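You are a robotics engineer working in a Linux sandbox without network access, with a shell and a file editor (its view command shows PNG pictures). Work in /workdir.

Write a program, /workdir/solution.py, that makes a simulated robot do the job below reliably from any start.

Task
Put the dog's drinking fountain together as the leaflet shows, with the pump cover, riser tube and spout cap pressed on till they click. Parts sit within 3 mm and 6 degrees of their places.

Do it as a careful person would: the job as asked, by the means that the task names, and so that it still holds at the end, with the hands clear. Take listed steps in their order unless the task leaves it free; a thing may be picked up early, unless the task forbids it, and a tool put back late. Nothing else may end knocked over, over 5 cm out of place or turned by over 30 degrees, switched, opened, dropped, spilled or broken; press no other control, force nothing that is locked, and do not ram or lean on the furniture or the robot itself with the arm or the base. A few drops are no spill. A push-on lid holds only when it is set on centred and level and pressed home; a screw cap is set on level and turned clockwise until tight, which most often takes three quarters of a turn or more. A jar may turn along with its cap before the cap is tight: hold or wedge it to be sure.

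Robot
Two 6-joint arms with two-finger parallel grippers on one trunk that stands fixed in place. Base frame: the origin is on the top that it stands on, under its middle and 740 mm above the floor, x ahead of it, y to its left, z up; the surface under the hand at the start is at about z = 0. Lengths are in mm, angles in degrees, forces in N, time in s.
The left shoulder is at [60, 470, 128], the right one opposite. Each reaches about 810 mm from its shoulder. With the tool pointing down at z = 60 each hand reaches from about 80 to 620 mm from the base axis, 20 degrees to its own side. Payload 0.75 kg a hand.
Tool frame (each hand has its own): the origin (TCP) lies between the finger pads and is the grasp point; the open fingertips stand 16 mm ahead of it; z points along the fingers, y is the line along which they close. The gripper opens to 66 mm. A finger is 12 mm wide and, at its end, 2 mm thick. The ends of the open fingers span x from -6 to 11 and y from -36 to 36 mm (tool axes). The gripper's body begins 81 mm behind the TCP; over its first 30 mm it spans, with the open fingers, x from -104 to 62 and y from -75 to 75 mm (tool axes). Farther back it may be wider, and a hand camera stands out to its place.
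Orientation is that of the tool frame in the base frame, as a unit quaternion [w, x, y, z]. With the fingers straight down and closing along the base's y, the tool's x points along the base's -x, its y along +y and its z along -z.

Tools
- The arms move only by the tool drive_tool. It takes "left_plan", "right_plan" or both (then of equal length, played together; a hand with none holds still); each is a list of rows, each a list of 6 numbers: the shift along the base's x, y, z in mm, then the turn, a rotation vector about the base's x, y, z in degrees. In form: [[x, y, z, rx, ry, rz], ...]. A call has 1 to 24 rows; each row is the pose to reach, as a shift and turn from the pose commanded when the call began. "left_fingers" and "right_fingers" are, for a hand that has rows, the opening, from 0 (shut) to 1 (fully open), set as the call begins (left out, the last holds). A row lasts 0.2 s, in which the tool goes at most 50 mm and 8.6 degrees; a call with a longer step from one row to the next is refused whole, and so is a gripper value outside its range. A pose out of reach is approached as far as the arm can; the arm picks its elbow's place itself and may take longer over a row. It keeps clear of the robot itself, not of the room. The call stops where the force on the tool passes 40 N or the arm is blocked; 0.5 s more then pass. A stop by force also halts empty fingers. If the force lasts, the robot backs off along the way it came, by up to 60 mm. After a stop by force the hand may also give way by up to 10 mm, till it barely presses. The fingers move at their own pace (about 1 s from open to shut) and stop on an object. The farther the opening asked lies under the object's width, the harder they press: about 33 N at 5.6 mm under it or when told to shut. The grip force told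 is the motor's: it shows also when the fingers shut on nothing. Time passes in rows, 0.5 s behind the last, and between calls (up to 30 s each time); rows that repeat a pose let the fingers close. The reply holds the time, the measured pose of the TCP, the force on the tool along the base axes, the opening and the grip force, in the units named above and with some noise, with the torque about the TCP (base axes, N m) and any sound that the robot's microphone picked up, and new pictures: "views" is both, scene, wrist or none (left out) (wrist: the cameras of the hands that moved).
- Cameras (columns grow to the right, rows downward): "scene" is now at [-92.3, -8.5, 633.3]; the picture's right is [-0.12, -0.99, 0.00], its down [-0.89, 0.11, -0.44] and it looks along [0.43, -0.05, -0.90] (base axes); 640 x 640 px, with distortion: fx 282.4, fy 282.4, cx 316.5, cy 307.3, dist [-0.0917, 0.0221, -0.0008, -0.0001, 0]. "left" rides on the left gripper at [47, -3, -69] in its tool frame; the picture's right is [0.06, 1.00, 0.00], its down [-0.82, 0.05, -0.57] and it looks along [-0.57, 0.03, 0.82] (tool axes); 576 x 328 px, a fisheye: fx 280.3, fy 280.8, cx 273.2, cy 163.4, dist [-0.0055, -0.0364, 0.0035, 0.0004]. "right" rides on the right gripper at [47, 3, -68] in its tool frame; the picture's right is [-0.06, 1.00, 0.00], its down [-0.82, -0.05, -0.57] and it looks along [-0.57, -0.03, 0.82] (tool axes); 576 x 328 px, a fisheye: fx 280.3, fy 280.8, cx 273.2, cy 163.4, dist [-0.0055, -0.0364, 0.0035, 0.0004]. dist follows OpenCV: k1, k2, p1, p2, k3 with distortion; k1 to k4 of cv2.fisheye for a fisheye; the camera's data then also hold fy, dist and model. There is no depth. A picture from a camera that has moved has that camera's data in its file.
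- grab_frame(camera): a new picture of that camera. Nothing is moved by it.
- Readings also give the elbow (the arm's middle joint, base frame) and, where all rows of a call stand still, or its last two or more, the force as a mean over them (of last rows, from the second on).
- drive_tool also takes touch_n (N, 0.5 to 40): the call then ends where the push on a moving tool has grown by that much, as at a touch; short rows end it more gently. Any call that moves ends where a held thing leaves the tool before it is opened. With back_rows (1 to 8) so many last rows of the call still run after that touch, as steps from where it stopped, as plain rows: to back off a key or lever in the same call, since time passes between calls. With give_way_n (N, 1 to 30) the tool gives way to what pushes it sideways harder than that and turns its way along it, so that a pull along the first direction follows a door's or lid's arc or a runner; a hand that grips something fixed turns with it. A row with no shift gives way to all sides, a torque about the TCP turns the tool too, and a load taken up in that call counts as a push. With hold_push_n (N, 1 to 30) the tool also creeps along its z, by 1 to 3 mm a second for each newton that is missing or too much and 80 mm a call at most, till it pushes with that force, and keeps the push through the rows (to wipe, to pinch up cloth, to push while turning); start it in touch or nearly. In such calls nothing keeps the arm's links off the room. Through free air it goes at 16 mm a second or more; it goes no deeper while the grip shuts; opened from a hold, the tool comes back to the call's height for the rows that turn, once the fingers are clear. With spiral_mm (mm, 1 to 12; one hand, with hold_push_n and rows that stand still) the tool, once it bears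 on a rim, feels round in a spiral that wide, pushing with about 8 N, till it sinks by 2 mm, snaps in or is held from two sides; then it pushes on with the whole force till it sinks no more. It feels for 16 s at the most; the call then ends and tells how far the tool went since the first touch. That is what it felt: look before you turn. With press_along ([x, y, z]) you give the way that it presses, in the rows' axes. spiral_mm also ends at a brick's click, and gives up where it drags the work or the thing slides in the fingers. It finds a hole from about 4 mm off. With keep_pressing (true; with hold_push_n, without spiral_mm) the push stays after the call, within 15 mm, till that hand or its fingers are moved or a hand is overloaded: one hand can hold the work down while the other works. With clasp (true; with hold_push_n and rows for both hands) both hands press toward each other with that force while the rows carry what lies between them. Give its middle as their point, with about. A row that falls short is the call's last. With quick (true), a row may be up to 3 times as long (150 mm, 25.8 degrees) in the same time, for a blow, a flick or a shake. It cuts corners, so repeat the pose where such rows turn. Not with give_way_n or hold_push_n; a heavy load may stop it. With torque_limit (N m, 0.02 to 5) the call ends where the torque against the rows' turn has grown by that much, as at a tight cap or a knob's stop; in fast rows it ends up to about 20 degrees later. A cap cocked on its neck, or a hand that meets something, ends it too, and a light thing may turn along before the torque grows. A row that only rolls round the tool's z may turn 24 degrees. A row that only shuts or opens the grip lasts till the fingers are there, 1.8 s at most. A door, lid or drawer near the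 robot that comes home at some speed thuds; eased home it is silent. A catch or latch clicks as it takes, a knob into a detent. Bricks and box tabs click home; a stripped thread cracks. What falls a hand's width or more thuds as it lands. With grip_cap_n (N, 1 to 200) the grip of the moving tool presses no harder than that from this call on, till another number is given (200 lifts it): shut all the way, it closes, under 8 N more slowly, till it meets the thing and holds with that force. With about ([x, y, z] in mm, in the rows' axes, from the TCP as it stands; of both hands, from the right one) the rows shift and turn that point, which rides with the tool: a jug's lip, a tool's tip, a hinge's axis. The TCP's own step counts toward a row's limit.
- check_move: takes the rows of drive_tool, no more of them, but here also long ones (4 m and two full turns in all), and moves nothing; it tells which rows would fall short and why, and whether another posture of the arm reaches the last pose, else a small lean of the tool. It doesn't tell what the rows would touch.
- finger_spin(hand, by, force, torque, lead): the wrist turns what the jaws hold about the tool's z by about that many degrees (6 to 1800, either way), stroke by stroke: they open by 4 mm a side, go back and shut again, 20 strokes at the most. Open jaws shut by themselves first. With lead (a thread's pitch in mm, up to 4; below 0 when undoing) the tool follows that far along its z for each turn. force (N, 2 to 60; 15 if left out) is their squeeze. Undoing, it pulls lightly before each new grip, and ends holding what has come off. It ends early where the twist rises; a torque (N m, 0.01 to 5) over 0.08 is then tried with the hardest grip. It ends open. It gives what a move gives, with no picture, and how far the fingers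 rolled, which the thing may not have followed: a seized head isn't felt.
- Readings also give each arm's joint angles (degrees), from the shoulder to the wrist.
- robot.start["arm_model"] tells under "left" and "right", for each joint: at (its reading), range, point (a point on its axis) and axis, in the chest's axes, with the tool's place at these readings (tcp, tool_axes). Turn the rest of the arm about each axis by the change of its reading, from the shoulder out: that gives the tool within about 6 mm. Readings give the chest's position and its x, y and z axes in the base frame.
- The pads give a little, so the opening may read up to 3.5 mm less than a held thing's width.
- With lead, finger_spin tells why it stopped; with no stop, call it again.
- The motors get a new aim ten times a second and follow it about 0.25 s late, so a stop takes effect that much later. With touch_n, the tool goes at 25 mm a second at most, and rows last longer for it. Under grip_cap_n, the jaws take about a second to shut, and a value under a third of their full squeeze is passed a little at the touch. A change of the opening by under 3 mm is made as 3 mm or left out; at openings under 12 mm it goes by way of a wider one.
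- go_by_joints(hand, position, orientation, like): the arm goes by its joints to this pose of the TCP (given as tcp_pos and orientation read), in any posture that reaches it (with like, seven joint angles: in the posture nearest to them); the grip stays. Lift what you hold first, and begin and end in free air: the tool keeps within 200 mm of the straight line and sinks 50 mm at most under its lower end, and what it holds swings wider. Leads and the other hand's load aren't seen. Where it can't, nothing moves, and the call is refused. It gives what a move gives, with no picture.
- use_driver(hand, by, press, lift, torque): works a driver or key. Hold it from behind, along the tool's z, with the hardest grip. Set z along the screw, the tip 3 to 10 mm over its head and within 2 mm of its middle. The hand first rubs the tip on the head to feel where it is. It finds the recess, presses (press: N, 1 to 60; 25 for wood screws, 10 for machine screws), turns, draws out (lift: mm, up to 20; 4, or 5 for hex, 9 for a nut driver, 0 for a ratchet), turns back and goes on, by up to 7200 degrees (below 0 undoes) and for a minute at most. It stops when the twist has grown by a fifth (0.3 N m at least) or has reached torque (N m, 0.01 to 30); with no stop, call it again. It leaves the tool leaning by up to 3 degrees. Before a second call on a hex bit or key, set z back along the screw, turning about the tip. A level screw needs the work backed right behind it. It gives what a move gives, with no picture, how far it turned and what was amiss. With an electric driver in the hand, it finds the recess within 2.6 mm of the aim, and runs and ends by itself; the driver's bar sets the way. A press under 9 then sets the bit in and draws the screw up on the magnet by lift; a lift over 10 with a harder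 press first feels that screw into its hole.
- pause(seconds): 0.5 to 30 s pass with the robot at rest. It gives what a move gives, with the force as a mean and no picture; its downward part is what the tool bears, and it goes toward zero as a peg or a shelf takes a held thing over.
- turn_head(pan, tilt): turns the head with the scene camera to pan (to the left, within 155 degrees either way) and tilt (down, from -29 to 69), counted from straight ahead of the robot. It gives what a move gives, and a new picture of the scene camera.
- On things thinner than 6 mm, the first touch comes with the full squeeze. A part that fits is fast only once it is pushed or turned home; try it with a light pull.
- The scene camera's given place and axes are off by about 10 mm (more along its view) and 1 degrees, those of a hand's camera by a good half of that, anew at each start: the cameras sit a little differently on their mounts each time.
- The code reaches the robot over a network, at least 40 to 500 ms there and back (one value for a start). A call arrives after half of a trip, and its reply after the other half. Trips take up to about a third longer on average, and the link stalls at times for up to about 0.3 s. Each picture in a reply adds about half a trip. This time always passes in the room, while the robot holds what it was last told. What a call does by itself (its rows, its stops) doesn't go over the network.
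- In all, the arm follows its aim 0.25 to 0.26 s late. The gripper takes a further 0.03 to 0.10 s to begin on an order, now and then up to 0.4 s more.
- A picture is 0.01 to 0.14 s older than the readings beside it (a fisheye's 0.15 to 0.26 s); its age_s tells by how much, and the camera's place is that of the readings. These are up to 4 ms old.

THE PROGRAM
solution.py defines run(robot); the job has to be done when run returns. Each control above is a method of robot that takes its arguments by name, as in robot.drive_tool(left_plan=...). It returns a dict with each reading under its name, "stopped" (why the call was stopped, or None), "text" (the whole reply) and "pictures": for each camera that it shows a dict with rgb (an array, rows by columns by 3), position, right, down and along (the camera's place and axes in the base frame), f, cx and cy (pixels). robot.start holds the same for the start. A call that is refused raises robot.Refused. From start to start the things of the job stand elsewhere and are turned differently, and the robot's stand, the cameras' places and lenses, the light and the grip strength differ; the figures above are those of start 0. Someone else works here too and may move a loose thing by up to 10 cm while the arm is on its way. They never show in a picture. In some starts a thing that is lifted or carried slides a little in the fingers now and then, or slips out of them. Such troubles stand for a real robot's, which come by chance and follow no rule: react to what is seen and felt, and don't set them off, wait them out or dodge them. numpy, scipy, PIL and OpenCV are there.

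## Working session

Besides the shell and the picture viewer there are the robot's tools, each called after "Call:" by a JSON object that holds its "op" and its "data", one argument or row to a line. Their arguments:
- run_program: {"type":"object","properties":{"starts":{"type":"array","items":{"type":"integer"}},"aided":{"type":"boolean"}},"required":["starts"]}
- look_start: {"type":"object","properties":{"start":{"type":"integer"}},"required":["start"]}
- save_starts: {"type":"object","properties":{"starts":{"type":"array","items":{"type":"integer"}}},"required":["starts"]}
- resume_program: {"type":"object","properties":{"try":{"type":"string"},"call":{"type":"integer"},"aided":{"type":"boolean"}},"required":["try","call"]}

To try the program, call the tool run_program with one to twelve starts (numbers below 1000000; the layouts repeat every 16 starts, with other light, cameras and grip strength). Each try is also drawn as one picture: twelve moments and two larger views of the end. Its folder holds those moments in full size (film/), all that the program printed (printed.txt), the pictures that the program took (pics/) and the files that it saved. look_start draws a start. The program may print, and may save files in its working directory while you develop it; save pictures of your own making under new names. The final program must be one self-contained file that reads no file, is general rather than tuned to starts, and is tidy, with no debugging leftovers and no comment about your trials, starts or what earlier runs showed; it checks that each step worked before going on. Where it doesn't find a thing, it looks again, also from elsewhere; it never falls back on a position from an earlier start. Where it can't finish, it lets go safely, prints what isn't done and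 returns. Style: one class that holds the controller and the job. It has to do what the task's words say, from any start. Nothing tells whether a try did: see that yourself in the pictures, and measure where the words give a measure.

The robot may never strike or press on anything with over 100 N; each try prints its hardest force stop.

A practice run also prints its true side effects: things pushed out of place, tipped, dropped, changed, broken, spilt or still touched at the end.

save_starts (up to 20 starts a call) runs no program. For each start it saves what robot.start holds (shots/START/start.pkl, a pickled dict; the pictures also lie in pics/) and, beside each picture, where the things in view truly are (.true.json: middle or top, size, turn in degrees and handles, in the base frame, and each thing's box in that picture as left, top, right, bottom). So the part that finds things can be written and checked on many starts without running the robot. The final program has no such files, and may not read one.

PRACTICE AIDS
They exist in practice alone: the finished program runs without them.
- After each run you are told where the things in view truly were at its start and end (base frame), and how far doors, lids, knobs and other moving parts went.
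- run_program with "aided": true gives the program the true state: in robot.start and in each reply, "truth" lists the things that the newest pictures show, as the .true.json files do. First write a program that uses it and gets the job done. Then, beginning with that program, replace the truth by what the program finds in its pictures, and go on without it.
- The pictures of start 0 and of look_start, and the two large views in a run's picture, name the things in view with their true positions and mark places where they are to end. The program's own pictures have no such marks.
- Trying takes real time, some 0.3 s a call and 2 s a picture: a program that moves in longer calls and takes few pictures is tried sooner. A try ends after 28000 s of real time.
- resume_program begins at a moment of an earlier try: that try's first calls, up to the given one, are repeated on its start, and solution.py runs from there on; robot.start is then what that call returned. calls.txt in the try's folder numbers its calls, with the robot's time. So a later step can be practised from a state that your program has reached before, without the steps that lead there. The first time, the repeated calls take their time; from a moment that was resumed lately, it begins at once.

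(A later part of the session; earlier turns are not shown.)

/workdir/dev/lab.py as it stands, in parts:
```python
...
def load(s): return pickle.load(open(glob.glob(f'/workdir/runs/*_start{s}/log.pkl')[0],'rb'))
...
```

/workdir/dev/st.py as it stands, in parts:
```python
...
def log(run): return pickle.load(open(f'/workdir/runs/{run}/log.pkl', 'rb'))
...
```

Call:
{"op": "run_program", "data": {
  "starts": [32,33,38,40],
  "aided": true
}}

```text
start 32: the program ran to its end; ended at 227 s after 134 calls; force stops 0; side effects: none; picture: runs/014_start32/film.png
truly, at the start (base frame, mm): fountain basin middle [284.0, -31.0, 52.0], turned -93.0 degrees; fountain pump middle [84.0, -21.0, 22.0], turned -89.0 degrees; pump impeller middle [110.0, 133.0, 16.0], turned 151.0 degrees; foam sleeve middle [449.0, 109.0, 15.0], turned 18.0 degrees; filter tray middle [491.0, 326.0, 12.0], turned 102.0 degrees; carbon filter middle [48.0, -130.0, 9.0], turned 98.0 degrees; carbon filter middle [450.0, -84.0, 9.0], turned -35.0 degrees; steel lid middle [286.0, -429.0, 10.0], turned 83.0 degrees; pump cover middle [358.0, -187.0, 16.0], turned -98.0 degrees; riser tube middle [421.0, -206.0, 37.0], turned -68.0 degrees; spout cap middle [111.0, 199.0, 13.0], turned 158.0 degrees; leaflet middle [606.0, -49.0, 133.0], turned -89.0 degrees
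truly, at the end (base frame, mm): fountain basin middle [284.0, -31.0, 52.0], turned -94.0 degrees; fountain pump middle [84.0, -21.0, 22.0], turned -89.0 degrees; pump impeller middle [110.0, 133.0, 16.0], turned 151.0 degrees; foam sleeve middle [449.0, 109.0, 15.0], turned 18.0 degrees; filter tray middle [491.0, 326.0, 12.0], turned 102.0 degrees; carbon filter middle [48.0, -130.0, 9.0], turned 98.0 degrees; carbon filter middle [450.0, -84.0, 9.0], turned -35.0 degrees; steel lid middle [286.0, -429.0, 10.0], turned 83.0 degrees; pump cover middle [358.0, -187.0, 16.0], turned -98.0 degrees; riser tube middle [421.0, -206.0, 37.0], turned -68.0 degrees; spout cap middle [111.0, 199.0, 13.0], turned 158.0 degrees
Trouble with the pump: the hand does not get down to the pump.
Trouble with the pump: the hand does not get down to the pump.
Trouble with the pump: the right hand was stopped on its way.
Trouble with the pump: the right hand was stopped on its way.
Trouble with the pump: the right hand was stopped on its way.
Trouble with the pump: the right hand was stopped on its way.
Trouble with the pump: the right hand was stopped on its way.
Trouble with the pump: the right hand was stopped on its way.
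Trouble with the pump: the right hand was stopped on its way.
Trouble with the pump: the right hand was stopped on its way.
Trouble with the pump: the right hand was stopped on its way.
Trouble with the pump: the right hand was stopped on its way.
Trouble with the pump: the hand does not get down to the pump.
Trouble with the pump: the hand does not get down to the pump.
Giving up: the pump could not be fitted.
Not fitted: pump, impeller, pump cover, foam sleeve, riser tube, filter tray, carbon filter, carbon filter, steel lid, spout cap.

start 33: the program ran to its end; ended at 841 s after 610 calls; force stops 0; side effects: none; picture: runs/014_start33/film.png
truly, at the start (base frame, mm): fountain basin middle [335.0, -40.0, 52.0], turned -90.0 degrees; fountain pump middle [373.0, 146.0, 22.0], turned 104.0 degrees; pump impeller middle [486.0, -47.0, 16.0], turned 63.0 degrees; foam sleeve middle [490.0, 146.0, 15.0], turned -20.0 degrees; filter tray middle [430.0, 369.0, 12.0], turned 28.0 degrees; carbon filter middle [186.0, -270.0, 9.0], turned -154.0 degrees; carbon filter middle [287.0, -200.0, 9.0], turned 128.0 degrees; steel lid middle [367.0, -486.0, 10.0], turned 56.0 degrees; pump cover middle [231.0, 295.0, 16.0], turned 160.0 degrees; riser tube middle [511.0, -105.0, 37.0], turned -105.0 degrees; spout cap middle [154.0, 241.0, 13.0], turned 160.0 degrees; leaflet middle [651.0, -46.0, 133.0], turned -90.0 degrees
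truly, at the end (base frame, mm): fountain basin middle [335.0, -40.0, 52.0], turned -90.0 degrees; steel lid middle [336.0, -40.0, 110.0], turned 76.0 degrees; riser tube middle [336.0, -40.0, 102.0], turned -84.0 degrees; spout cap middle [336.0, -40.0, 140.0], turned 125.0 degrees
The fountain is put together.

start 38: the program ran to its end; ended at 892 s after 643 calls; force stops 0; side effects: none; picture: runs/014_start38/film.png
truly, at the start (base frame, mm): fountain basin middle [279.0, -89.0, 52.0], turned -89.0 degrees; fountain pump middle [222.0, -258.0, 22.0], turned -111.0 degrees; pump impeller middle [435.0, 21.0, 16.0], turned -97.0 degrees; foam sleeve middle [348.0, 68.0, 15.0], turned 95.0 degrees; filter tray middle [343.0, 228.0, 12.0], turned 176.0 degrees; carbon filter middle [101.0, -145.0, 9.0], turned 117.0 degrees; carbon filter middle [115.0, -272.0, 9.0], turned -114.0 degrees; steel lid middle [320.0, -520.0, 10.0], turned -56.0 degrees; pump cover middle [256.0, 79.0, 16.0], turned -107.0 degrees; riser tube middle [432.0, -225.0, 37.0], turned -71.0 degrees; spout cap middle [187.0, 213.0, 13.0], turned -51.0 degrees; leaflet middle [609.0, -47.0, 133.0], turned -91.0 degrees
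truly, at the end (base frame, mm): fountain basin middle [279.0, -89.0, 52.0], turned -89.0 degrees; steel lid middle [279.0, -88.0, 110.0], turned 74.0 degrees; riser tube middle [279.0, -89.0, 102.0], turned -47.0 degrees; spout cap middle [279.0, -89.0, 140.0], turned -95.0 degrees
The fountain is put together.

start 40: the program ran to its end; ended at 852 s after 660 calls; force stops 0; side effects: none; picture: runs/014_start40/film.png
truly, at the start (base frame, mm): fountain basin middle [335.0, -40.0, 52.0], turned -90.0 degrees; fountain pump middle [328.0, -199.0, 22.0], turned 79.0 degrees; pump impeller middle [245.0, 166.0, 16.0], turned 176.0 degrees; foam sleeve middle [449.0, 120.0, 15.0], turned -157.0 degrees; filter tray middle [531.0, 312.0, 12.0], turned -36.0 degrees; carbon filter middle [499.0, -100.0, 9.0], turned 38.0 degrees; carbon filter middle [167.0, 41.0, 9.0], turned 89.0 degrees; steel lid middle [446.0, -419.0, 10.0], turned 106.0 degrees; pump cover middle [344.0, 122.0, 16.0], turned -5.0 degrees; riser tube middle [478.0, -216.0, 37.0], turned -85.0 degrees; spout cap middle [188.0, 254.0, 13.0], turned -40.0 degrees
truly, at the end (base frame, mm): fountain basin middle [335.0, -40.0, 52.0], turned -90.0 degrees; steel lid middle [335.0, -40.0, 110.0], turned 176.0 degrees; riser tube middle [335.0, -40.0, 102.0], turned -55.0 degrees; spout cap middle [335.0, -40.0, 140.0], turned -87.0 degrees
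Trouble with the impeller: the impeller is not where it was.
Trouble with the impeller: the impeller is not where it was.
The fountain is put together.
```

```bash
cd /workdir/runs; cat 014_start32/mylog.txt | cut -c1-330 | head -80
```

```text
[29] state 29 pump
[29] plan pump right tilts 35.0 35.0 yaws 175 100 cost 19.49 relay [ -24. -240.    0.] lean 0
[37] MISHAP the hand does not get down to the pump
[39] route gap 16.56 corners 3 [array([ 88.4, -14.4, 230. ]), array([ 484.2, -207.9,  211.9]), array([264.5, -45.1, 239.3])]
[45] plan pump right tilts 35.0 35.0 yaws 125 100 cost 21.93 relay [ -24. -240.    0.] lean 0
[46] route gap 4.03 corners 3 [array([264.7, -44.8, 239.8]), array([ 307.3, -363.5,  202.5]), array([ 85. , -22.4, 230. ])]
[60] MISHAP the hand does not get down to the pump
[62]   !! drive_tool {'right hand out of reach, approached as far as the arm can': "row 1 (row 1: the arm would meet the robot's body; short by 15.0 mm and 1.0 degrees)"}
[62] route gap -0.37 corners 3 [array([ 80.5, -22.3, 230. ]), array([ 314.8, -146.8,  184. ]), array([264.6, -45.1, 239.3])]
[63]   !! drive_tool {'right hand out of reach, approached as far as the arm can': "row 1 (row 1: the arm would meet the robot's body; short by 19.0 mm and 1.0 degrees)"}
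[63] MISHAP the right hand was stopped on its way
[65]   !! drive_tool {'right hand out of reach, approached as far as the arm can': "row 1 (row 1: the arm would meet the robot's body; short by 15.0 mm and 1.0 degrees)"}
[65] route gap -0.74 corners 3 [array([ 80.5, -22.6, 230. ]), array([ 347.1, -200. ,  176.9]), array([269.8, -49.4, 239.3])]
[66]   !! drive_tool {'right hand out of reach, approached as far as the arm can': "row 1 (row 1: the arm would meet the robot's body; short by 20.0 mm and 1.0 degrees)"}
[66] MISHAP the right hand was stopped on its way
[68]   !! drive_tool {'right hand out of reach, approached as far as the arm can': "row 1 (row 1: the arm would meet the robot's body; short by 16.0 mm and 1.0 degrees)"}
[68] route gap -0.8 corners 3 [array([ 80.4, -22.7, 230. ]), array([245.9, -67.8, 168.6]), array([289.4, -52.5, 239.3])]
[69]   !! drive_tool {'right hand out of reach, approached as far as the arm can': "row 1 (row 1: the arm would meet the robot's body; short by 19.0 mm and 1.0 degrees)"}
[69] MISHAP the right hand was stopped on its way
[71]   !! drive_tool {'right hand out of reach, approached as far as the arm can': "row 1 (row 1: the arm would meet the robot's body; short by 14.0 mm and 1.0 degrees)"}
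[71] route gap -0.49 corners 3 [array([ 80.4, -22.8, 230. ]), array([ 311.6, -181.2,  169.1]), array([276. , -52.1, 239.3])]
[72]   !! drive_tool {'right hand out of reach, approached as far as the arm can': "row 1 (row 1: the arm would meet the robot's body; short by 19.0 mm and 1.0 degrees)"}
[72] MISHAP the right hand was stopped on its way
[74]   !! drive_tool {'right hand out of reach, approached as far as the arm can': "row 1 (row 1: the arm would meet the robot's body; short by 15.0 mm and 1.0 degrees)"}
[74] route gap -0.58 corners 3 [array([ 80.3, -22.8, 230. ]), array([ 288.5, -145.8,  247. ]), array([264.6, -45.1, 239.3])]
[75]   !! drive_tool {'right hand out of reach, approached as far as the arm can': "row 1 (row 1: the arm would meet the robot's body; short by 19.0 mm and 1.0 degrees)"}
[75] MISHAP the right hand was stopped on its way
[77]   !! drive_tool {'right hand out of reach, approached as far as the arm can': "row 1 (row 1: the arm would meet the robot's body; short by 14.0 mm and 1.0 degrees)"}
[77] route gap -0.34 corners 3 [array([ 80.3, -22.9, 230. ]), array([291.8, -35.2, 167.1]), array([289.4, -52.5, 239.3])]
[78]   !! drive_tool {'right hand out of reach, approached as far as the arm can': "row 1 (row 1: the arm would meet the robot's body; short by 20.0 mm and 1.0 degrees)"}
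[78] MISHAP the right hand was stopped on its way
[80]   !! drive_tool {'right hand out of reach, approached as far as the arm can': "row 1 (row 1: the arm would meet the robot's body; short by 15.0 mm and 1.0 degrees)"}
[80] route gap -0.31 corners 3 [array([ 80.3, -23. , 230. ]), array([ 153.8, -167.6,  283.3]), array([282.7, -53.2, 239.3])]
[81]   !! drive_tool {'right hand out of reach, approached as far as the arm can': "row 1 (row 1: the arm would meet the robot's body; short by 19.0 mm and 1.0 degrees)"}
[81] MISHAP the right hand was stopped on its way
[83]   !! drive_tool {'right hand out of reach, approached as far as the arm can': "row 1 (row 1: the arm would meet the robot's body; short by 15.0 mm and 1.0 degrees)"}
[83] route gap -0.4 corners 3 [array([ 80.2, -23. , 230. ]), array([173. ,  -3.2, 147.8]), array([269.8, -49.4, 239.3])]
[84]   !! drive_tool {'right hand out of reach, approached as far as the arm can': "row 1 (row 1: the arm would meet the robot's body; short by 20.0 mm and 1.0 degrees)"}
[84] MISHAP the right hand was stopped on its way
[86]   !! drive_tool {'right hand out of reach, approached as far as the arm can': "row 1 (row 1: the arm would meet the robot's body; short by 15.0 mm and 1.0 degrees)"}
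[86] route gap -0.4 corners 3 [array([ 80.2, -23. , 230. ]), array([ 315.9, -146.2,  191.8]), array([264.6, -45.1, 239.3])]
[87]   !! drive_tool {'right hand out of reach, approached as far as the arm can': "row 1 (row 1: the arm would meet the robot's body; short by 19.0 mm and 1.0 degrees)"}
[87] MISHAP the right hand was stopped on its way
[89]   !! drive_tool {'right hand out of reach, approached as far as the arm can': "row 1 (row 1: the arm would meet the robot's body; short by 15.0 mm and 1.0 degrees)"}
[89] route gap -0.37 corners 3 [array([ 80.2, -23.1, 230. ]), array([ 277.2, -101.8,  257.1]), array([269.8, -49.4, 239.3])]
[90]   !! drive_tool {'right hand out of reach, approached as far as the arm can': "row 1 (row 1: the arm would meet the robot's body; short by 19.0 mm and 1.0 degrees)"}
[90] MISHAP the right hand was stopped on its way
[92]   !! drive_tool {'right hand out of reach, approached as far as the arm can': "row 1 (row 1: the arm would meet the robot's body; short by 15.0 mm and 1.0 degrees)"}
[92] route gap -0.37 corners 3 [array([ 80.2, -23.1, 230. ]), array([ 243.5, -187.3,  236.2]), array([276. , -52.1, 239.3])]
[97] plan pump right tilts -15.0 -15.0 yaws 340 110 cost 23.69 relay [ -24. -240.    0.] lean 0
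[98] route gap 11.01 corners 3 [array([276.8, -48.4, 231.3]), array([171.2, -63.9, 178.6]), array([ 87.5, -20. , 230. ])]
[112] MISHAP the hand does not get down to the pump
[114] route gap 10.3 corners 3 [array([ 90.4, -14.4, 230. ]), array([213. , -59.6, 214.5]), array([264.7, -45.1, 239.3])]
[119] plan pump right tilts -30.0 -30.0 yaws 310 110 cost 26.94 relay [ -24. -240.    0.] lean 0
[130] MISHAP the hand does not get down to the pump
[134] cpu 30.04 time 227.2
```

```bash
cd /workdir/runs; cat 014_start33/mylog.txt | cut -c1-220
```

```text
[30] state 30 pump
[30] plan pump left tilts 10.0 10.0 yaws 315 300 cost 4.06 
[40] grip [-2.2 -0.  -2. ] 38.9
[57] aimed [ 0.5 -0.6 10. ] true [ 1.  -1.   9.3  0. ] Fz -2.4 true-est [ 0.2 -0.5 -0.1]
[59] down [ 1.  -1.6  8.1] true [ 1.  -2.   8.3  0. ] Fz 10.8
[61] down [ 0.5 -0.8  7.2] true [ 1.  -2.   7.3  0. ] Fz 14.0
[63] down [ 0.4 -0.7  7. ] true [ 1.  -1.   6.3  1. ] Fz 17.1
[63] rests [ 0.4 -0.7  7. ] true [ 1.  -1.   6.3  1. ] Fz 17.1
[67] placed pump [-0.5 -0.  -0.1] lean 0.54 sup 0.67 col 0.67 true [0.  0.  0.3 0. ]
[67] state 67 impeller
[67] plan impeller right tilts -10.0 -10.0 yaws 175 75 cost 12.26 
[72] route gap 19.84 corners 3 [array([ 249.4, -470.1,  230. ]), array([ 129. , -404.8,  238.3]), array([481. , -44.9,  78.1])]
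[87] grip [ 0.2 -0.3  0.4] 22.5
[89] load sup 0.78 chi 14.93  [ 0.8 -0.2  0.8] [-0.6  0.1]
[89] route gap 23.01 corners 3 [array([480.3, -44.8,  92.8]), array([ 444.7, -120.1,  180.7]), array([335.2, -33.3, 159.6])]
[96] load sup 0.74 chi 9.88  [ 0.1 -0.2  0.3] [-0.5  0.1]
[99] load sup 0.71 chi 8.69  [-0.2 -0.2  0.1] [-0.4  0.1]
[108] aimed [-1.3 -0.3 18.3] true [-2.  -1.  17.3  1. ] Fz -1.2 true-est [-0.5 -0.5 -1. ]
[118] down [0.9 0.7 0.8] true [0.  0.  0.3 1. ] Fz 13.7
[118] rests [0.9 0.7 0.8] true [0.  0.  0.3 1. ] Fz 13.7
[122] placed impeller [-0.2 -0.7  7.8] lean 6.05 sup 0.92 col 0.94 true [ 0.  -1.   0.3  0. ]
[136] tips [0.5 1.8 0.2] 11.0
[139] placed impeller [-0.5 -1.2  9.3] lean 4.85 sup 0.91 col 0.94 true [ 0.  -1.   0.3  0. ]
[139] state 139 pump cover
[139] plan pump cover left tilts 10.0 10.0 yaws 315 300 cost 1.67 
[156] grip [-1.  0. -1.] 38.8
[171] aimed [0.5 0.  7.2] true [ 1.  -1.   6.3  0. ] Fz 5.1 true-est [ 0.3 -0.9 -0.7]
[175] down [ 0.2 -0.3  1.7] true [ 1.  -1.   1.3  0. ] Fz 14.0
[175] rests [ 0.2 -0.3  1.7] true [ 1.  -1.   1.3  0. ] Fz 14.0
[179] placed pump cover [-0.1  0.1  3.2] lean 0.29 sup 0.82 col 0.78 true [ 1.  -1.   1.3  0. ]
[193] tips [-0.4 -0.3  2.7] 8.7
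[194] press 8.0 [-0.3  0.8 -0.2] [-0.1  0.2 -0.1] [8.5, -13.6, 14.9]
[195] press 12.0 [-0.8  1.5 -0.1] [ 0.1  0.3 -0.2] [1.1, -0.8, 15.2]
[196] press 16.0 [-1.1  2.2 -0.9] [ 0.5  0.6 -0.1] [-4.6, 8.5, 18.1]
[197] press 20.0 [-0.8  1.4 -1.3] [ 0.9  0.8 -0.1] [-8.4, 16.2, 23.5]
[198]   !! drive_tool {'heard': 'snap'}
[198] press 24.0 [-0.2  0.7 -1.8] [ 1.2  1.1 -0.2] [-11.0, 19.6, 27.6]
[201] state 201 foam sleeve
[201] plan foam sleeve left tilts 10.0 10.0 yaws 325 300 cost 3.1 
[214]   !! drive_tool {'stopped': 'stopped in row 2 (left hand): the held thing left the tool; the commanded pose is now the measured one', 'stopped in row 2 (left hand)': 'the held thing left the tool; the commanded pos
[214] grip [3.  0.5 0.1] 54.2
[228] aimed [-0.3  0.4 51.6] true [ 0.  0. 50.  0.] Fz 2.1 true-est [ 0.1 -0.2 -1.4]
[232] down [-0.6  0.3 34.3] true [ 0.  0. 32.  5.] Fz 2.8
[232] rests [-0.6  0.3 34.3] true [ 0.  0. 32.  5.] Fz 2.8
[236] placed foam sleeve [-0.3  0.7  0.7] lean 0.56 sup 0.89 col 0.64 true [0. 0. 0. 0.]
[236] state 236 riser tube
[236] plan riser tube right tilts 5.0 5.0 yaws 40 60 cost 0.83 
[259] grip [-1.   0.  -0.1] 16.7
[273] aimed [-0.4 -0.8 13.2] true [ 0.  0. 13.  1.] Fz -0.6 true-est [-0.2  0.7 -0.3]
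[274] down [ 1.2  1.4 12.6] true [ 1.  2. 13.  1.] Fz 9.3
[280] down [1.4 1.  1.1] true [1. 1. 1. 2.] Fz 11.3
[280] rests [1.4 1.  1.1] true [1. 1. 1. 2.] Fz 11.3
[284] placed riser tube [-0.2 -0.5  2.5] lean 0.42 sup 0.92 col 0.78 true [0. 0. 1. 0.]
[295] tips [-0.   1.3  2.4] 11.9
[296] press 8.0 [-0.3 -0.5 -0.1] [-0.  0.  0.] [5.6, 9.9, 12.3]
[297] press 12.0 [-1.3 -1.7 -0.3] [-0.3  0.3  0. ] [-1.9, -3.7, 10.2]
[298]   !! drive_tool {'heard': 'snap'}
[298] press 16.0 [-0.5 -0.4 -1.3] [-0.6  0.4  0. ] [-5.5, -10.1, 13.1]
[301] state 301 filter tray
[301] plan filter tray left tilts 15.0 15.0 yaws 345 300 cost 2.5 
[317] grip [-1.4  0.5 -0.6] 30.9
[332] aimed [-0.2  1.  64.5] true [ 0.  1. 64.  0.] Fz 2.0 true-est [-0.  -0.5 -1.4]
[347] down [-0.7  1.3  0.6] true [-1.  1.  0.  0.] Fz -1.8
[347] rests [-0.7  1.3  0.6] true [-1.  1.  0.  0.] Fz -1.8
[351] placed filter tray [-0.8  0.6  0.3] lean 0.39 sup 0.74 col 0.74 true [-1.  0.  0.  0.]
[351] state 351 carbon filter
[358] pocket 162.5 360.0 360.0 0.04
[358] plan carbon filter right tilts 0.0 0.0 yaws 60 345 cost 1.65 
[372] grip [ 0.3 -0.4  0.8] 49.8
[384] aimed [ 0.  -0.3 10.3] true [ 0.5 -0.2  9.   1. ] Fz 0.8 true-est [ 0.5  0.4 -1. ]
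[392] down [ 0.2 -0.6  0.7] true [ 0.5 -0.2 -0.   0. ] Fz 7.7
[392] rests [ 0.2 -0.6  0.7] true [ 0.5 -0.2 -0.   0. ] Fz 7.7
[396] placed carbon filter [-1.3 -4.9  0.9] lean 0.35 sup 0.94 col 0.29 true [-0.3 -5.1 -0.   0. ]
[408] tips [-0.2  0.5  1.1] 15.0
[411] placed carbon filter [-1.4 -4.6  1. ] lean 0.25 sup 0.94 col 0.33 true [-0.2 -4.1 -0.   0. ]
[411] state 411 carbon filter
[414] pocket 347.0 360.0 27.43 0.04
[414] plan carbon filter right tilts 15.0 15.0 yaws 70 20 cost 6.72 
[426] grip [ 0.1 -1.3 -0.7] 50.0
[438] aimed [ 0.2 -0.5  9.1] true [-0.4 -0.1  8.   1. ] Fz 1.9 true-est [-0.6  0.2 -1.1]
[443] down [1.2 1.2 2.3] true [0.6 0.9 1.  1. ] Fz 15.7
[443] rests [1.2 1.2 2.3] true [0.6 0.9 1.  1. ] Fz 15.7
[447] placed carbon filter [ 0.9 -2.7  0.8] lean 0.14 sup 0.93 col 0.29 true [ 0.5 -3.1 -0.   0. ]
[460] tips [ 1.1 -0.3  1.2] 8.8
[463] placed carbon filter [ 1.1 -1.4  1. ] lean 0.26 sup 0.95 col 0.29 true [ 1.3 -1.1 -0.   0. ]
[463] state 463 steel lid
[463] plan steel lid right tilts 0.0 0.0 yaws 355 15 cost 0.38 
[478] grip [-0.6 -0.1 -0.5] 41.4
[489] aimed [-0.4 -0.  42.7] true [ 1.   0.  40.7  0. ] Fz 3.5 true-est [ 0.8  0.3 -2.5]
[502] down [ 0.  -0.2  0.7] true [ 1.   0.  -0.3  0. ] Fz 11.8
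[502] rests [ 0.  -0.2  0.7] true [ 1.   0.  -0.3  0. ] Fz 11.8
[506] placed steel lid [-0.  -0.2  1.4] lean 0.37 sup 0.89 col 1.0 true [ 1.   0.  -0.3  0. ]
[506] state 506 spout cap
[506] plan spout cap left tilts 0.0 0.0 yaws 290 280 cost 0.0 relay [120.  96.   0.] lean 0
[523] grip [-0.4 -0.3 -1.7] 36.8
[540] plan spout cap right tilts 0.0 0.0 yaws 85 60 cost 0.0 
[544] route gap 20.25 corners 3 [array([ 248.1, -470.9,  230. ]), array([ 281.7, -283.6,  283.1]), array([118.6, 100.3,  82.2])]
[559] grip [-1.5 -0.6 -0.9] 36.5
[571] aimed [-0.6 -0.  15.5] true [-1.  0. 15.  0.] Fz 2.2 true-est [-0.1  0.2 -0.2]
[584] down [1.2 0.8 1. ] true [1. 1. 1. 0.] Fz 10.7
[584] rests [1.2 0.8 1. ] true [1. 1. 1. 0.] Fz 10.7
[588] placed spout cap [-0.2 -0.8  2.1] lean 0.36 sup 0.82 col 1.0 true [0. 0. 1. 0.]
[601] tips [-0.2  0.1  2.8] 7.8
[602] press 8.0 [ 0.  -0.2 -0.2] [ 0.2 -0.   0. ] [3.5, 6.1, 10.9]
[603] press 12.0 [-0.3 -0.9 -0.2] [-0.  0.  0.] [2.2, 3.0, 13.7]
[604] press 16.0 [-0.3 -1.  -0.4] [-0.1  0.1  0. ] [-2.5, -4.3, 15.8]
[605]   !! drive_tool {'heard': 'snap'}
[605] press 20.0 [ 0.1 -0.5 -1.3] [-0.3  0.2  0. ] [-6.5, -11.6, 18.2]
[610] cpu 36.69 time 841.2
```

```bash
cd /workdir/runs; cat 014_start38/mylog.txt | cut -c1-200
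```

```text
[29] state 29 pump
[29] plan pump right tilts 5.0 5.0 yaws 50 60 cost 1.98 
[42] grip [-1.3  0.  -0.6] 39.2
[56] aimed [ 0.1  0.4 12.2] true [ 0.   0.  12.3  0. ] Fz 4.2 true-est [-0.3 -0.3 -0.1]
[59] down [0.1 0.8 0.7] true [0.  1.  0.3 0. ] Fz 7.6
[59] rests [0.1 0.8 0.7] true [0.  1.  0.3 0. ] Fz 7.6
[63] placed pump [0.1 0.1 0.1] lean 0.42 sup 0.77 col 0.77 true [0.  0.  0.3 0. ]
[63] state 63 impeller
[63] plan impeller left tilts 10.0 10.0 yaws 295 280 cost 1.71 relay [136.  64.   0.] lean 0
[71] observe impeller 0.59 [0.7 0.4 5.7]
[79] grip [-1.6  1.4 -0.8] 22.5
[95] plan impeller right tilts 0.0 0.0 yaws 80 60 cost 0.0 
[113] grip [0.2 0.6 0.1] 22.5
[115] load sup 0.62 chi 16.15  [0.5 0.4 0.4] [-0.4 -0. ]
[119] load sup 0.58 chi 17.47  [0.8 0.3 0.8] [-0.5  0. ]
[127] aimed [ 0.1  0.5 19.7] true [ 0.   1.  20.3  0. ] Fz 3.3 true-est [-0.1  0.3  0.3]
[132] down [-0.3 -0.5  1.1] true [-1.   0.   1.3  0. ] Fz 17.2
[132] rests [-0.3 -0.5  1.1] true [-1.   0.   1.3  0. ] Fz 17.2
[136] placed impeller [ 0.5 -0.3  4.5] lean 5.84 sup 0.79 col 0.98 true [0.  0.  0.3 0. ]
[149] tips [0.9 1.  0.8] 12.6
[152] placed impeller [-0.8 -1.5  7.2] lean 5.44 sup 0.64 col 0.94 true [0.  0.  0.3 0. ]
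[152] state 152 pump cover
[152] plan pump cover left tilts 15.0 15.0 yaws 280 280 cost 3.05 relay [136.  80.   0.] lean 0
[170] grip [-1.1  0.1 -1.7] 38.8
[186] plan pump cover right tilts 0.0 0.0 yaws 80 60 cost 0.0 
[204] grip [ 0.7  0.7 -0.1] 38.8
[219] aimed [-1.  -1.   3.5] true [-1.   0.   2.3  0. ] Fz 0.7 true-est [ 0.2  0.8 -0.9]
[223] down [-0.2  0.5  2.4] true [0.  1.  1.3 1. ] Fz 14.1
[223] rests [-0.2  0.5  2.4] true [0.  1.  1.3 1. ] Fz 14.1
[227] placed pump cover [-0.4 -0.2  3.2] lean 0.22 sup 0.82 col 1.0 true [-1.   0.   1.3  0. ]
[238] tips [0.9 0.4 2.8] 15.9
[239] press 8.0 [-0.2 -0.1 -0. ] [ 0. -0.  0.] [3.0, 4.9, 11.7]
[240] press 12.0 [-0.3 -0.1 -0.1] [ 0.2 -0.1  0. ] [3.3, 5.7, 17.5]
[241] press 16.0 [-0.4 -0.2 -0.2] [ 0.2 -0.1  0. ] [3.1, 4.6, 19.0]
[242]   !! drive_tool {'heard': 'snap'}
[242] press 20.0 [-0.5 -0.9 -1.3] [0.1 0.1 0. ] [2.6, 3.2, 23.4]
[245] state 245 foam sleeve
[245] plan foam sleeve left tilts 15.0 15.0 yaws 285 280 cost 2.95 relay [136.  96.   0.] lean 0
[262] grip [ 0.4 -0.8 -0.3] 54.2
[264] load sup 0.73 chi 8.25  [ 0.8 -0.   0.8] [-0.7  0.1]
[268] load sup 0.73 chi 8.52  [ 0.8 -0.   0.8] [-0.8  0. ]
[279] plan foam sleeve right tilts 0.0 0.0 yaws 85 60 cost 0.36 
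[284] route gap 21.24 corners 3 [array([ 247.8, -470.2,  230. ]), array([261.7, -91.7, 257.2]), array([134.2, 102.4,  66. ])]
[300]   !! drive_tool {'stopped': 'stopped in row 2 (right hand): the held thing left the tool; the commanded pose is now the measured one', 'stopped in row 2 (right hand)': 'the held thing left the t
[300] grip [ 0.1 -0.5 -2.3] 56.0
[316] aimed [-0.3  0.5 48.8] true [ 0.  1. 48.  0.] Fz 3.8 true-est [-0.2  0.4 -1.1]
[320] down [-0.5 -0.2 35.4] true [ 0.  0. 34.  1.] Fz 4.2
[320] rests [-0.5 -0.2 35.4] true [ 0.  0. 34.  1.] Fz 4.2
[324] placed foam sleeve [-0.5  0.   0.8] lean 0.55 sup 0.86 col 0.75 true [-1.  1.  0.  0.]
[324] state 324 riser tube
[324] plan riser tube right tilts 0.0 0.0 yaws 35 60 cost 0.0 
[341] grip [ 0.2  0.8 -1.3] 16.5
[352] aimed [-0.4 -0.2 13.3] true [ 0.  0. 13.  0.] Fz 3.6 true-est [ 0.3  0.2 -0. ]
[361] down [0.7 1.2 0.8] true [0. 1. 1. 1.] Fz 15.8
[361] rests [0.7 1.2 0.8] true [0. 1. 1. 1.] Fz 15.8
[365] placed riser tube [-0.5 -0.6  4.1] lean 0.32 sup 0.92 col 0.69 true [0. 1. 1. 0.]
[376] tips [0.1 0.4 2.4] 8.8
[377] press 8.0 [-0.6 -0.6 -0. ] [0.  0.2 0.4] [4.0, 6.9, 13.6]
[378]   !! drive_tool {'heard': 'snap'}
[378] press 12.0 [-1.  -1.2 -1.1] [-0.2  0.3  0.3] [-3.1, -5.1, 13.0]
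[381] state 381 filter tray
[381] plan filter tray left tilts 25.0 25.0 yaws 320 290 cost 4.17 
[397] grip [-0.1 -0.8 -0.6] 31.0
[410] aimed [-0.2  0.3 65.1] true [ 0.  0. 65.  0.] Fz 2.6 true-est [ 0.2 -0.8 -1.1]
[427] down [-0.3 -0.1  0.6] true [ 0. -1.  0.  0.] Fz 6.7
[427] rests [-0.3 -0.1  0.6] true [ 0. -1.  0.  0.] Fz 6.7
[431] placed filter tray [-0.4  0.6  0.4] lean 0.2 sup 0.88 col 0.62 true [0. 0. 0. 0.]
[431] state 431 carbon filter
[438] pocket 144.75 343.89 338.53 1.95
[438] plan carbon filter right tilts 0.0 0.0 yaws 75 145 cost 1.63 
[451] grip [ 0.4 -0.1  0.8] 50.0
[464] aimed [ 0.3 -0.2  6.4] true [ 0.2 -0.3  6.   0. ] Fz 3.9 true-est [-0.1 -0.4 -0.6]
[466] down [-0.3 -0.8  2.1] true [ 0.2 -1.3  1.   0. ] Fz 15.5
[466] rests [-0.3 -0.8  2.1] true [ 0.2 -1.3  1.   0. ] Fz 15.5
[470] placed carbon filter [ 0.2 -0.9  1. ] lean 0.79 sup 0.9 col 0.5 true [-0.4 -0.9 -0.   0. ]
[470] state 470 carbon filter
[475] pocket 324.75 343.4 21.14 1.15
[475] plan carbon filter right tilts 0.0 0.0 yaws 165 145 cost 3.56 
[487] grip [-0.5 -1.2  0.4] 50.5
[498] aimed [0.3 0.  7.6] true [0.8 0.9 7.  0. ] Fz 3.7 true-est [ 0.4  0.5 -0.8]
[501] down [ 0.2 -0.1  1.9] true [0.8 0.9 1.  0. ] Fz 19.9
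[501] rests [ 0.2 -0.1  1.9] true [0.8 0.9 1.  0. ] Fz 19.9
[505] placed carbon filter [0.6 0.2 0.5] lean 0.7 sup 0.88 col 0.5 true [ 0.7  0.9 -0.   0. ]
[505] state 505 steel lid
[505] plan steel lid right tilts 0.0 0.0 yaws 350 120 cost 0.75 
[521] grip [-1.1  0.4 -1.8] 41.0
[533] aimed [ 0.5  0.1 40. ] true [ 0.   1.  37.7  0. ] Fz 0.7 true-est [-0.5  1.  -2.3]
[545] down [0.4 0.9 1. ] true [ 0.   2.  -0.3  0. ] Fz 12.5
[545] rests [0.4 0.9 1. ] true [ 0.   2.  -0.3  0. ] Fz 12.5
[549] placed steel lid [0.3 0.5 1.4] lean 0.45 sup 0.79 col 1.0 true [ 0.   1.  -0.3  0. ]
[549] state 549 spout cap
[549] plan spout cap left tilts 0.0 0.0 yaws 300 275 cost 0.01 relay [136.  80.   0.] lean 0
[565] grip [-0.5  0.5 -0.5] 36.8
[581] plan spout cap right tilts 0.0 0.0 yaws 80 60 cost 0.0 
[600] grip [-0.5 -5.4 -2.1] 36.8
[613] aimed [ 0.4 -0.  12.9] true [ 0.  0. 13.  1.] Fz 3.4 true-est [-0.4  0.2 -0.2]
[620] down [ 0.1 -0.5  1.1] true [0. 0. 1. 1.] Fz 7.8
[620] rests [ 0.1 -0.5  1.1] true [0. 0. 1. 1.] Fz 7.8
[624] placed spout cap [ 0.1 -0.5  1.9] lean 1.4 sup 0.78 col 0.87 true [-1.  0.  1.  0.]
[635] tips [0. 1. 3.] 13.9
[636] press 8.0 [ 0.   0.1 -0. ] [ 0. -0. -0.] [1.4, 1.4, 10.8]
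[637] press 12.0 [-0.1  0.  -0.2] [ 0. -0.  0.] [4.3, 5.4, 18.5]
[638]   !! drive_tool {'heard': 'snap'}
[638] press 16.0 [-0.3 -0.7 -1.4] [-0.  0.  0.] [3.9, 6.1, 24.2]
[643] cpu 40.84 time 891.9
```

```bash
cd /workdir/runs; cat 014_start40/mylog.txt | cut -c1-260
```

```text
[29] state 29 pump
[29] plan pump right tilts 5.0 5.0 yaws 85 55 cost 2.97 
[42] grip [ 0.1 -0.1 -0.8] 39.0
[57] aimed [ 0.  -0.4  8.5] true [0.  0.  8.3 0. ] Fz 2.4 true-est [-0.   0.6 -0.8]
[59] down [-0.  -0.7  0.8] true [0.  0.  0.3 0. ] Fz 7.0
[59] rests [-0.  -0.7  0.8] true [0.  0.  0.3 0. ] Fz 7.0
[63] placed pump [-0.4 -1.4  0.8] lean 1.39 sup 0.84 col 0.75 true [0.  0.  0.3 0. ]
[63] state 63 impeller
[63] plan impeller left tilts 0.0 0.0 yaws 325 275 cost 0.11 relay [120. -96.   0.] lean 0
[76] grip [-2.1 -0.3 -0.8] 22.6
[95] plan impeller right tilts 0.0 0.0 yaws 80 55 cost 0.0 
[103] observe impeller UNSEEN
[103] MISHAP the impeller is not where it was
[120] inspect [120.  -96.4   0. ] impeller mid [ 117.8 -148.4   18.5] lean 137.47 head -148.99 true [ 114.8 -162.4   -5.    90. ] [((7.0), 135, -165), ((4.4), 135, 120), ((4.2), 135, 165), ((2.9), 135, 150)]
[120] plan impeller right tilts 35.0 -10.0 yaws 31 120 cost 26.14 relay [  76.  -155.2   12. ] lean 90
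[129] observe impeller UNSEEN
[129] MISHAP the impeller is not where it was
[143] inspect [ 127.1 -142.8    0. ] impeller mid [ 113.  -158.1   11.8] lean 79.42 head 83.64 true [ 114.8 -162.4   -5.    90. ] [((9.9), 74, 90), ((9.9), 74, 75), ((9.0), 90, 75), ((6.4), 90, 105), ((4.6), 135, 90)]
[143] plan impeller right tilts -35.0 45.0 yaws 84 60 cost 6.78 relay [ 104. -112.    0.] lean 0
[148] observe impeller 0.61 [0.  1.9 9.6]
[155] grip [ 1.1  0.  -4.1] 22.6
[157] load sup 0.88 chi 6.51  [-0.1  0.1  0.8] [-0.4  0. ]
[174] plan impeller right tilts 0.0 0.0 yaws 85 55 cost 0.0 
[187] grip [-0.5  0.1 -0.1] 22.2
[204] aimed [ 0.1  0.2 17.7] true [ 1.   1.  17.3  1. ] Fz 3.6 true-est [ 0.6  0.6 -0.6]
[210] down [-0.5  0.2  1.9] true [0.  0.  1.3 0. ] Fz 11.3
[210] rests [-0.5  0.2  1.9] true [0.  0.  1.3 0. ] Fz 11.3
[214] placed impeller [0.9 0.2 9.5] lean 8.73 sup 0.69 col 0.98 true [0.  0.  0.3 0. ]
[226] tips [0.1 0.2 0.9] 12.8
[229] placed impeller [1.8 2.7 4.5] lean 10.33 sup 0.69 col 0.96 true [0.  1.  0.3 0. ]
[229] state 229 pump cover
[229] plan pump cover left tilts 10.0 10.0 yaws 290 300 cost 6.82 
[246] grip [-1.9 -0.2  0.5] 38.7
[260] aimed [-0.5  0.1  5.9] true [0.  0.  5.3 1. ] Fz 0.0 true-est [ 0.2 -0.4 -0.9]
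[269] down [ 0.5 -0.2  2.3] true [ 0.  -1.   1.3  0. ] Fz 7.6
[269] rests [ 0.5 -0.2  2.3] true [ 0.  -1.   1.3  0. ] Fz 7.6
[273] placed pump cover [ 0.3 -0.6  2.5] lean 0.4 sup 0.84 col 0.85 true [ 0.  -1.   1.3  0. ]
[285] tips [ 0.3 -0.1  2.6] 14.4
[286] press 8.0 [-0.4  1.2 -0.4] [0.  0.1 0.1] [5.7, -8.3, 12.7]
[287]   !! drive_tool {'heard': 'snap'}
[287] press 12.0 [-0.8  1.8 -1.3] [0.3 0.3 0.1] [-5.0, 9.2, 11.2]
[290] state 290 foam sleeve
[290] plan foam sleeve left tilts 10.0 10.0 yaws 295 300 cost 3.22 
[304] grip [-0.6  0.7 -3.6] 55.4
[318] aimed [ 0.4  0.4 51.7] true [ 0.  0. 51.  0.] Fz 2.0 true-est [-0.2 -0.5 -0.7]
[324] down [-0.3 -0.2 34.4] true [-1. -1. 35.  4.] Fz 7.9
[324] rests [-0.3 -0.2 34.4] true [-1. -1. 35.  4.] Fz 7.9
[328] placed foam sleeve [ 0.9 -1.4 -0.2] lean 2.97 sup 0.78 col 0.77 true [0. 0. 0. 0.]
[328] state 328 riser tube
[328] plan riser tube right tilts 0.0 0.0 yaws 30 55 cost 0.0 
[347] grip [-1.8 -0.4 -1.4] 16.8
[363] aimed [-0.5  0.1 14. ] true [ 0.  0. 13.  0.] Fz 0.2 true-est [ 0.7  0.7 -1.2]
[370] down [0.9 0.7 1.9] true [1. 1. 1. 1.] Fz 13.9
[370] rests [0.9 0.7 1.9] true [1. 1. 1. 1.] Fz 13.9
[374] placed riser tube [-0.3 -0.6  3.6] lean 0.36 sup 0.91 col 0.72 true [0. 0. 1. 0.]
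[384] tips [-0.4 -0.   2.9] 7.9
[385] press 8.0 [-0.2 -0.3 -0.3] [ 0.1 -0.1 -0.1] [6.6, 10.8, 15.6]
[386] press 12.0 [-0.2 -0.4 -0.4] [ 0.1 -0.2 -0. ] [3.3, 4.5, 17.6]
[387]   !! drive_tool {'heard': 'snap'}
[387] press 16.0 [-0.3 -0.1 -1.6] [ 0.  -0.1 -0. ] [1.9, 5.0, 21.8]
[390] state 390 filter tray
[390] plan filter tray left tilts 15.0 15.0 yaws 340 300 cost 2.5 
[406] grip [-0.4  0.9 -0.3] 30.9
[418] aimed [-0.5 -0.  66.7] true [ 0. -1. 66.  0.] Fz 4.6 true-est [ 0.2 -0.9 -1.1]
[439] down [-0.1 -0.1  0.6] true [ 0. -1.  0.  0.] Fz 3.7
[439] rests [-0.1 -0.1  0.6] true [ 0. -1.  0.  0.] Fz 3.7
[443] placed filter tray [-0.2  0.4  0.7] lean 0.14 sup 0.93 col 0.62 true [0. 0. 0. 0.]
[443] state 443 carbon filter
[450] pocket 283.0 360.0 322.65 0.84
[450] plan carbon filter right tilts -10.0 -10.0 yaws 300 100 cost 5.14 
[464] grip [-0.5  1.1 -0.5] 50.2
[477] aimed [ 0.1 -0.5  9.1] true [ 0.7 -0.3  8.   1. ] Fz 2.3 true-est [ 0.8  0.7 -0.7]
[484] down [ 1.2 -0.2  2.4] true [1.7 0.7 2.  1. ] Fz 9.2
[484] rests [ 1.2 -0.2  2.4] true [1.7 0.7 2.  1. ] Fz 9.2
[488] placed carbon filter [ 0.4 -0.6  1.1] lean 2.73 sup 0.84 col 0.5 true [ 0.9  0.8 -0.   0. ]
[488] state 488 carbon filter
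[491] pocket 103.75 356.96 0.0 1.15
[491] plan carbon filter right tilts 0.0 0.0 yaws 120 105 cost 1.03 
[503] grip [ 0.5 -0.1 -1.1] 49.9
[515] aimed [-0.3  0.1 10.2] true [-0.5 -0.3 10.   0. ] Fz 2.5 true-est [-0.4 -0.3 -0.4]
[522] down [0.5 0.3 3.8] true [ 0.5 -0.3  3.   1. ] Fz 15.2
[522] rests [0.5 0.3 3.8] true [ 0.5 -0.3  3.   1. ] Fz 15.2
[526] placed carbon filter [-2.8 -0.3  0.8] lean 0.25 sup 0.8 col 0.25 true [-3.5 -0.5 -0.   0. ]
[526] state 526 steel lid
[526] plan steel lid right tilts 0.0 0.0 yaws 5 75 cost 0.1 
[542] grip [-0.6  0.1 -1.2] 41.1
[553] aimed [ 0.1  0.2 42.5] true [ 0.   1.  40.7  0. ] Fz 2.5 true-est [-0.   0.9 -2.3]
[565] down [0.5 0.4 0.7] true [ 1.   1.  -0.3  0. ] Fz 10.1
[565] rests [0.5 0.4 0.7] true [ 1.   1.  -0.3  0. ] Fz 10.1
[569] placed steel lid [0.3 0.3 1.2] lean 0.3 sup 0.88 col 0.94 true [ 1.   1.  -0.3  0. ]
[569] state 569 spout cap
[569] plan spout cap left tilts 0.0 0.0 yaws 300 280 cost 0.0 relay [136.  80.   0.] lean 0
[585] grip [-0.4 -0.9 -0.9] 37.0
[599] plan spout cap right tilts 0.0 0.0 yaws 80 55 cost 0.0 
[617] grip [0.1 0.6 0.4] 36.5
[630] aimed [ 0.1  0.6 11.8] true [ 0.  1. 12.  0.] Fz 3.5 true-est [-0.1  0.2 -0.3]
[637] down [-0.2  0.4  1.5] true [0. 1. 1. 0.] Fz 7.8
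[637] rests [-0.2  0.4  1.5] true [0. 1. 1. 0.] Fz 7.8
[641] placed spout cap [-0.1 -0.8  2.2] lean 0.88 sup 0.79 col 0.91 true [0. 0. 1. 0.]
[652] tips [-0.3  0.1  3.1] 8.0
[653] press 8.0 [ 0.  -0.1 -0.3] [ 0.1 -0.1 -0. ] [7.3, 11.5, 16.4]
[654] press 12.0 [-0.2 -0.3 -0.5] [ 0.1 -0.1 -0. ] [5.5, 9.7, 18.6]
[655]   !! drive_tool {'heard': 'snap'}
[655] press 16.0 [-0.6 -0.1 -1.5] [-0.1  0.1 -0. ] [-0.7, -1.0, 16.7]
[660] cpu 47.77 time 851.8
```

```bash
cd /workdir; cat dev/st.py; cat dev/moves.py; python3 dev/moves.py 014_start40 'pump impeller' 70 125 2>&1 | head -30; python3 - <<'EOF'
import pickle, numpy as np
np.set_printoptions(suppress=True,precision=1,linewidth=200)
st,calls=pickle.load(open('runs/014_start32/log.pkl','rb'))
steps=pickle.load(open('runs/014_start32/steps.pkl','rb'))
for s in steps:
    if s[0]<=60 or 98<s[0]<131: print(s)
EOF
```

```text
"""Helpers: load a run's log and states with the current solution's code."""
import sys, os, pickle, glob, numpy as np
os.chdir('/tmp'); sys.path.insert(0, '/workdir'); sys.path.insert(0, '/workdir/dev')
import solution as S
from solution import *
def log(run): return pickle.load(open(f'/workdir/runs/{run}/log.pkl', 'rb'))
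def state(run, n):
    job = FountainJob.__new__(FountainJob); job.__dict__.update(S._U(open(f'/workdir/runs/{run}/state_{n}.pkl', 'rb')).load()); job.note = lambda *a: None
    return job
def states(run): return sorted(int(f.split('_')[-1][:-4]) for f in glob.glob(f'/workdir/runs/{run}/state_*.pkl'))
def at(job, L, n):
    job.readings = dict(L[0])
    for c in L[1][:n]: job.readings.update(c[2])
    return L[1][n - 1][2]
def true(L, n, name):
    for c in L[1][:n][::-1]:
        t = [np.r_[t['centre'][:2], t['foot_top_z'][0], t['tilt'], t['yaw']] for t in c[2].get('truth') or [] if name in t['name']]
        if t: return t
"""When did things truly move, by the truth lists of an aided run."""
import pickle, sys, numpy as np
np.set_printoptions(suppress=True, precision=1, linewidth=220)
def moves(run, names=None, lo=0, hi=10**6, thr=2.5):
    start, calls = pickle.load(open(f"/workdir/runs/{run}/log.pkl", "rb"))
    last = {}
    for i, r in enumerate([start] + [c[2] for c in calls]):
        for n in {t["name"] for t in r.get("truth") or []}:
            now = [np.r_[t["centre"][:2], t["foot_top_z"][0], t["tilt"], t["yaw"]] for t in r["truth"] if t["name"] == n]
            for p in now:
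                if n in last and (names is None or any(k in n for k in names)) and lo <= i <= hi:
                    q = min(last[n][1], key=lambda q: np.linalg.norm(q[:3] - p[:3]))
                    if np.linalg.norm(q[:3] - p[:3]) > thr or abs((p[4] - q[4] + 180) % 360 - 180) > 3: print(i, f"(last seen {last[n][0]})", r.get("time_s"), n, q, "->", p)
            if len(now) >= len(last.get(n, (0, []))[1]): last[n] = (i, now)
if __name__ == "__main__":
    moves(sys.argv[1], sys.argv[2].split(",") if len(sys.argv) > 2 else None, *map(int, sys.argv[3:5]))
77 (last seen 76) 124.7 pump impeller [245. 166.   0.   0. 176.] -> [243. 169.  20.   1. 176.]
79 (last seen 78) 127.7 pump impeller [244. 169.  20.   1. 176.] -> [245. 165. 157.   1. 176.]
80 (last seen 79) 131.8 pump impeller [245. 165. 157.   1. 176.] -> [119. -94.  53.   1. 126.]
81 (last seen 80) 133.0 pump impeller [119. -94.  53.   1. 126.] -> [118. -92.   9.   2. 126.]
83 (last seen 82) 134.6 pump impeller [118. -92.   9.   2. 126.] -> [118. -93.   4.   1. 126.]
84 (last seen 83) 135.3 pump impeller [118. -93.   4.   1. 126.] -> [120. -94.   1.   1. 126.]
102 (last seen 101) 160.1 pump impeller [119. -96.   0.   0. 126.] -> [ 113. -153.   -4.  108. -173.]
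103 (last seen 102) 160.9 pump impeller [ 113. -153.   -4.  108. -173.] -> [ 112. -159.   -5.   90.  174.]
(35, 'observe', 'pump', False, (np.float64(0.8044943820224719), 445, array([ 1. , -1.9,  1.5]), np.float64(0.8461538461538461)))
(37, 'observe', 'pump', False, (np.float64(0.8112359550561797), 445, array([1. , 0.3, 1.3]), np.float64(0.9487179487179487)))
(45, 'observe', 'basin', False, (np.float64(0.8320839580209896), 667, array([ 0.3, -0.2, -1.6]), np.float64(0.972972972972973)))
(50, 'observe', 'pump', False, (np.float64(0.7511210762331838), 446, array([0.5, 0. , 1. ]), np.float64(0.8780487804878049)))
(52, 'right', array([-1.1, -1.5, 18.4]), 4.8, np.float64(5.0))
(53, 'right', array([-1.5,  0. , 13.8]), 5.2, np.float64(5.0))
(54, 'right', array([-2.3,  0.3, 12.3]), 7.6, np.float64(2.4839926110722637))
(55, 'right', array([-2.7,  0. , 10.6]), 5.5, np.float64(1.5102138795887066))
(56, 'observe', 'pump', False, (np.float64(0.7641681901279708), 547, array([ 0.4, -0.1,  0.4]), np.float64(0.9791666666666666)))
(57, 'right', array([-4.2,  0.5,  6.7]), 7.4, np.float64(5.0))
(58, 'right', array([-4.6,  0.1,  4.7]), 12.8, np.float64(4.052079518542732))
(59, 'right', array([-4.6,  0.5,  4.7]), 14.8, np.float64(2.7408685102996215))
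(60, 'right', array([-4.7,  0.6,  4.3]), 17.9, np.float64(2.7506361726347124))
(102, 'observe', 'pump', False, (np.float64(0.7101910828025477), 314, array([ 0.7, -0.2, -0. ]), np.float64(0.9583333333333334)))
(104, 'right', array([-0.3, -0.9, 22. ]), 4.0, np.float64(5.0))
(105, 'right', array([-0.2, -0.5, 16.2]), 2.6, np.float64(5.0))
(106, 'right', array([-0.3, -0.9, 11.9]), 3.6, np.float64(4.001909435884854))
(107, 'right', array([ 0.3, -1.3,  9.9]), 2.7, np.float64(1.5))
(108, 'observe', 'pump', False, (np.float64(0.8444444444444444), 405, array([-1.1,  0.5,  0.6]), np.float64(0.9375)))
(109, 'right', array([ 1.6, -0.4,  6.2]), 4.0, np.float64(5.0))
(110, 'right', array([2.3, 0.8, 4.9]), 10.8, np.float64(3.6738553928497177))
(111, 'right', array([2.9, 2.3, 4.9]), 14.7, np.float64(2.87285831339157))
(112, 'right', array([2.6, 2.2, 5.1]), 17.0, np.float64(2.856823381884171))
(119, 'observe', 'basin', False, (np.float64(0.8343373493975904), 664, array([ 0.2,  0.1, -1.2]), np.float64(0.972972972972973)))
(124, 'observe', 'pump', False, (np.float64(0.7337662337662337), 308, array([-0.6,  0.8,  0.3]), np.float64(0.9791666666666666)))
(126, 'right', array([-1.1, -0.6, 21.3]), 4.2, np.float64(5.0))
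(127, 'right', array([-0.4,  0.5, 19.3]), 8.0, np.float64(5.0))
(128, 'right', array([ 0.4,  2.6, 18.7]), 13.0, np.float64(5.0))
(129, 'observe', 'pump', False, (np.float64(0.7581521739130435), 368, array([-0.6,  0.7,  0.3]), np.float64(1.0)))
(130, 'right', array([ 1. ,  3.6, 18.1]), 19.5, np.float64(5.0))
```

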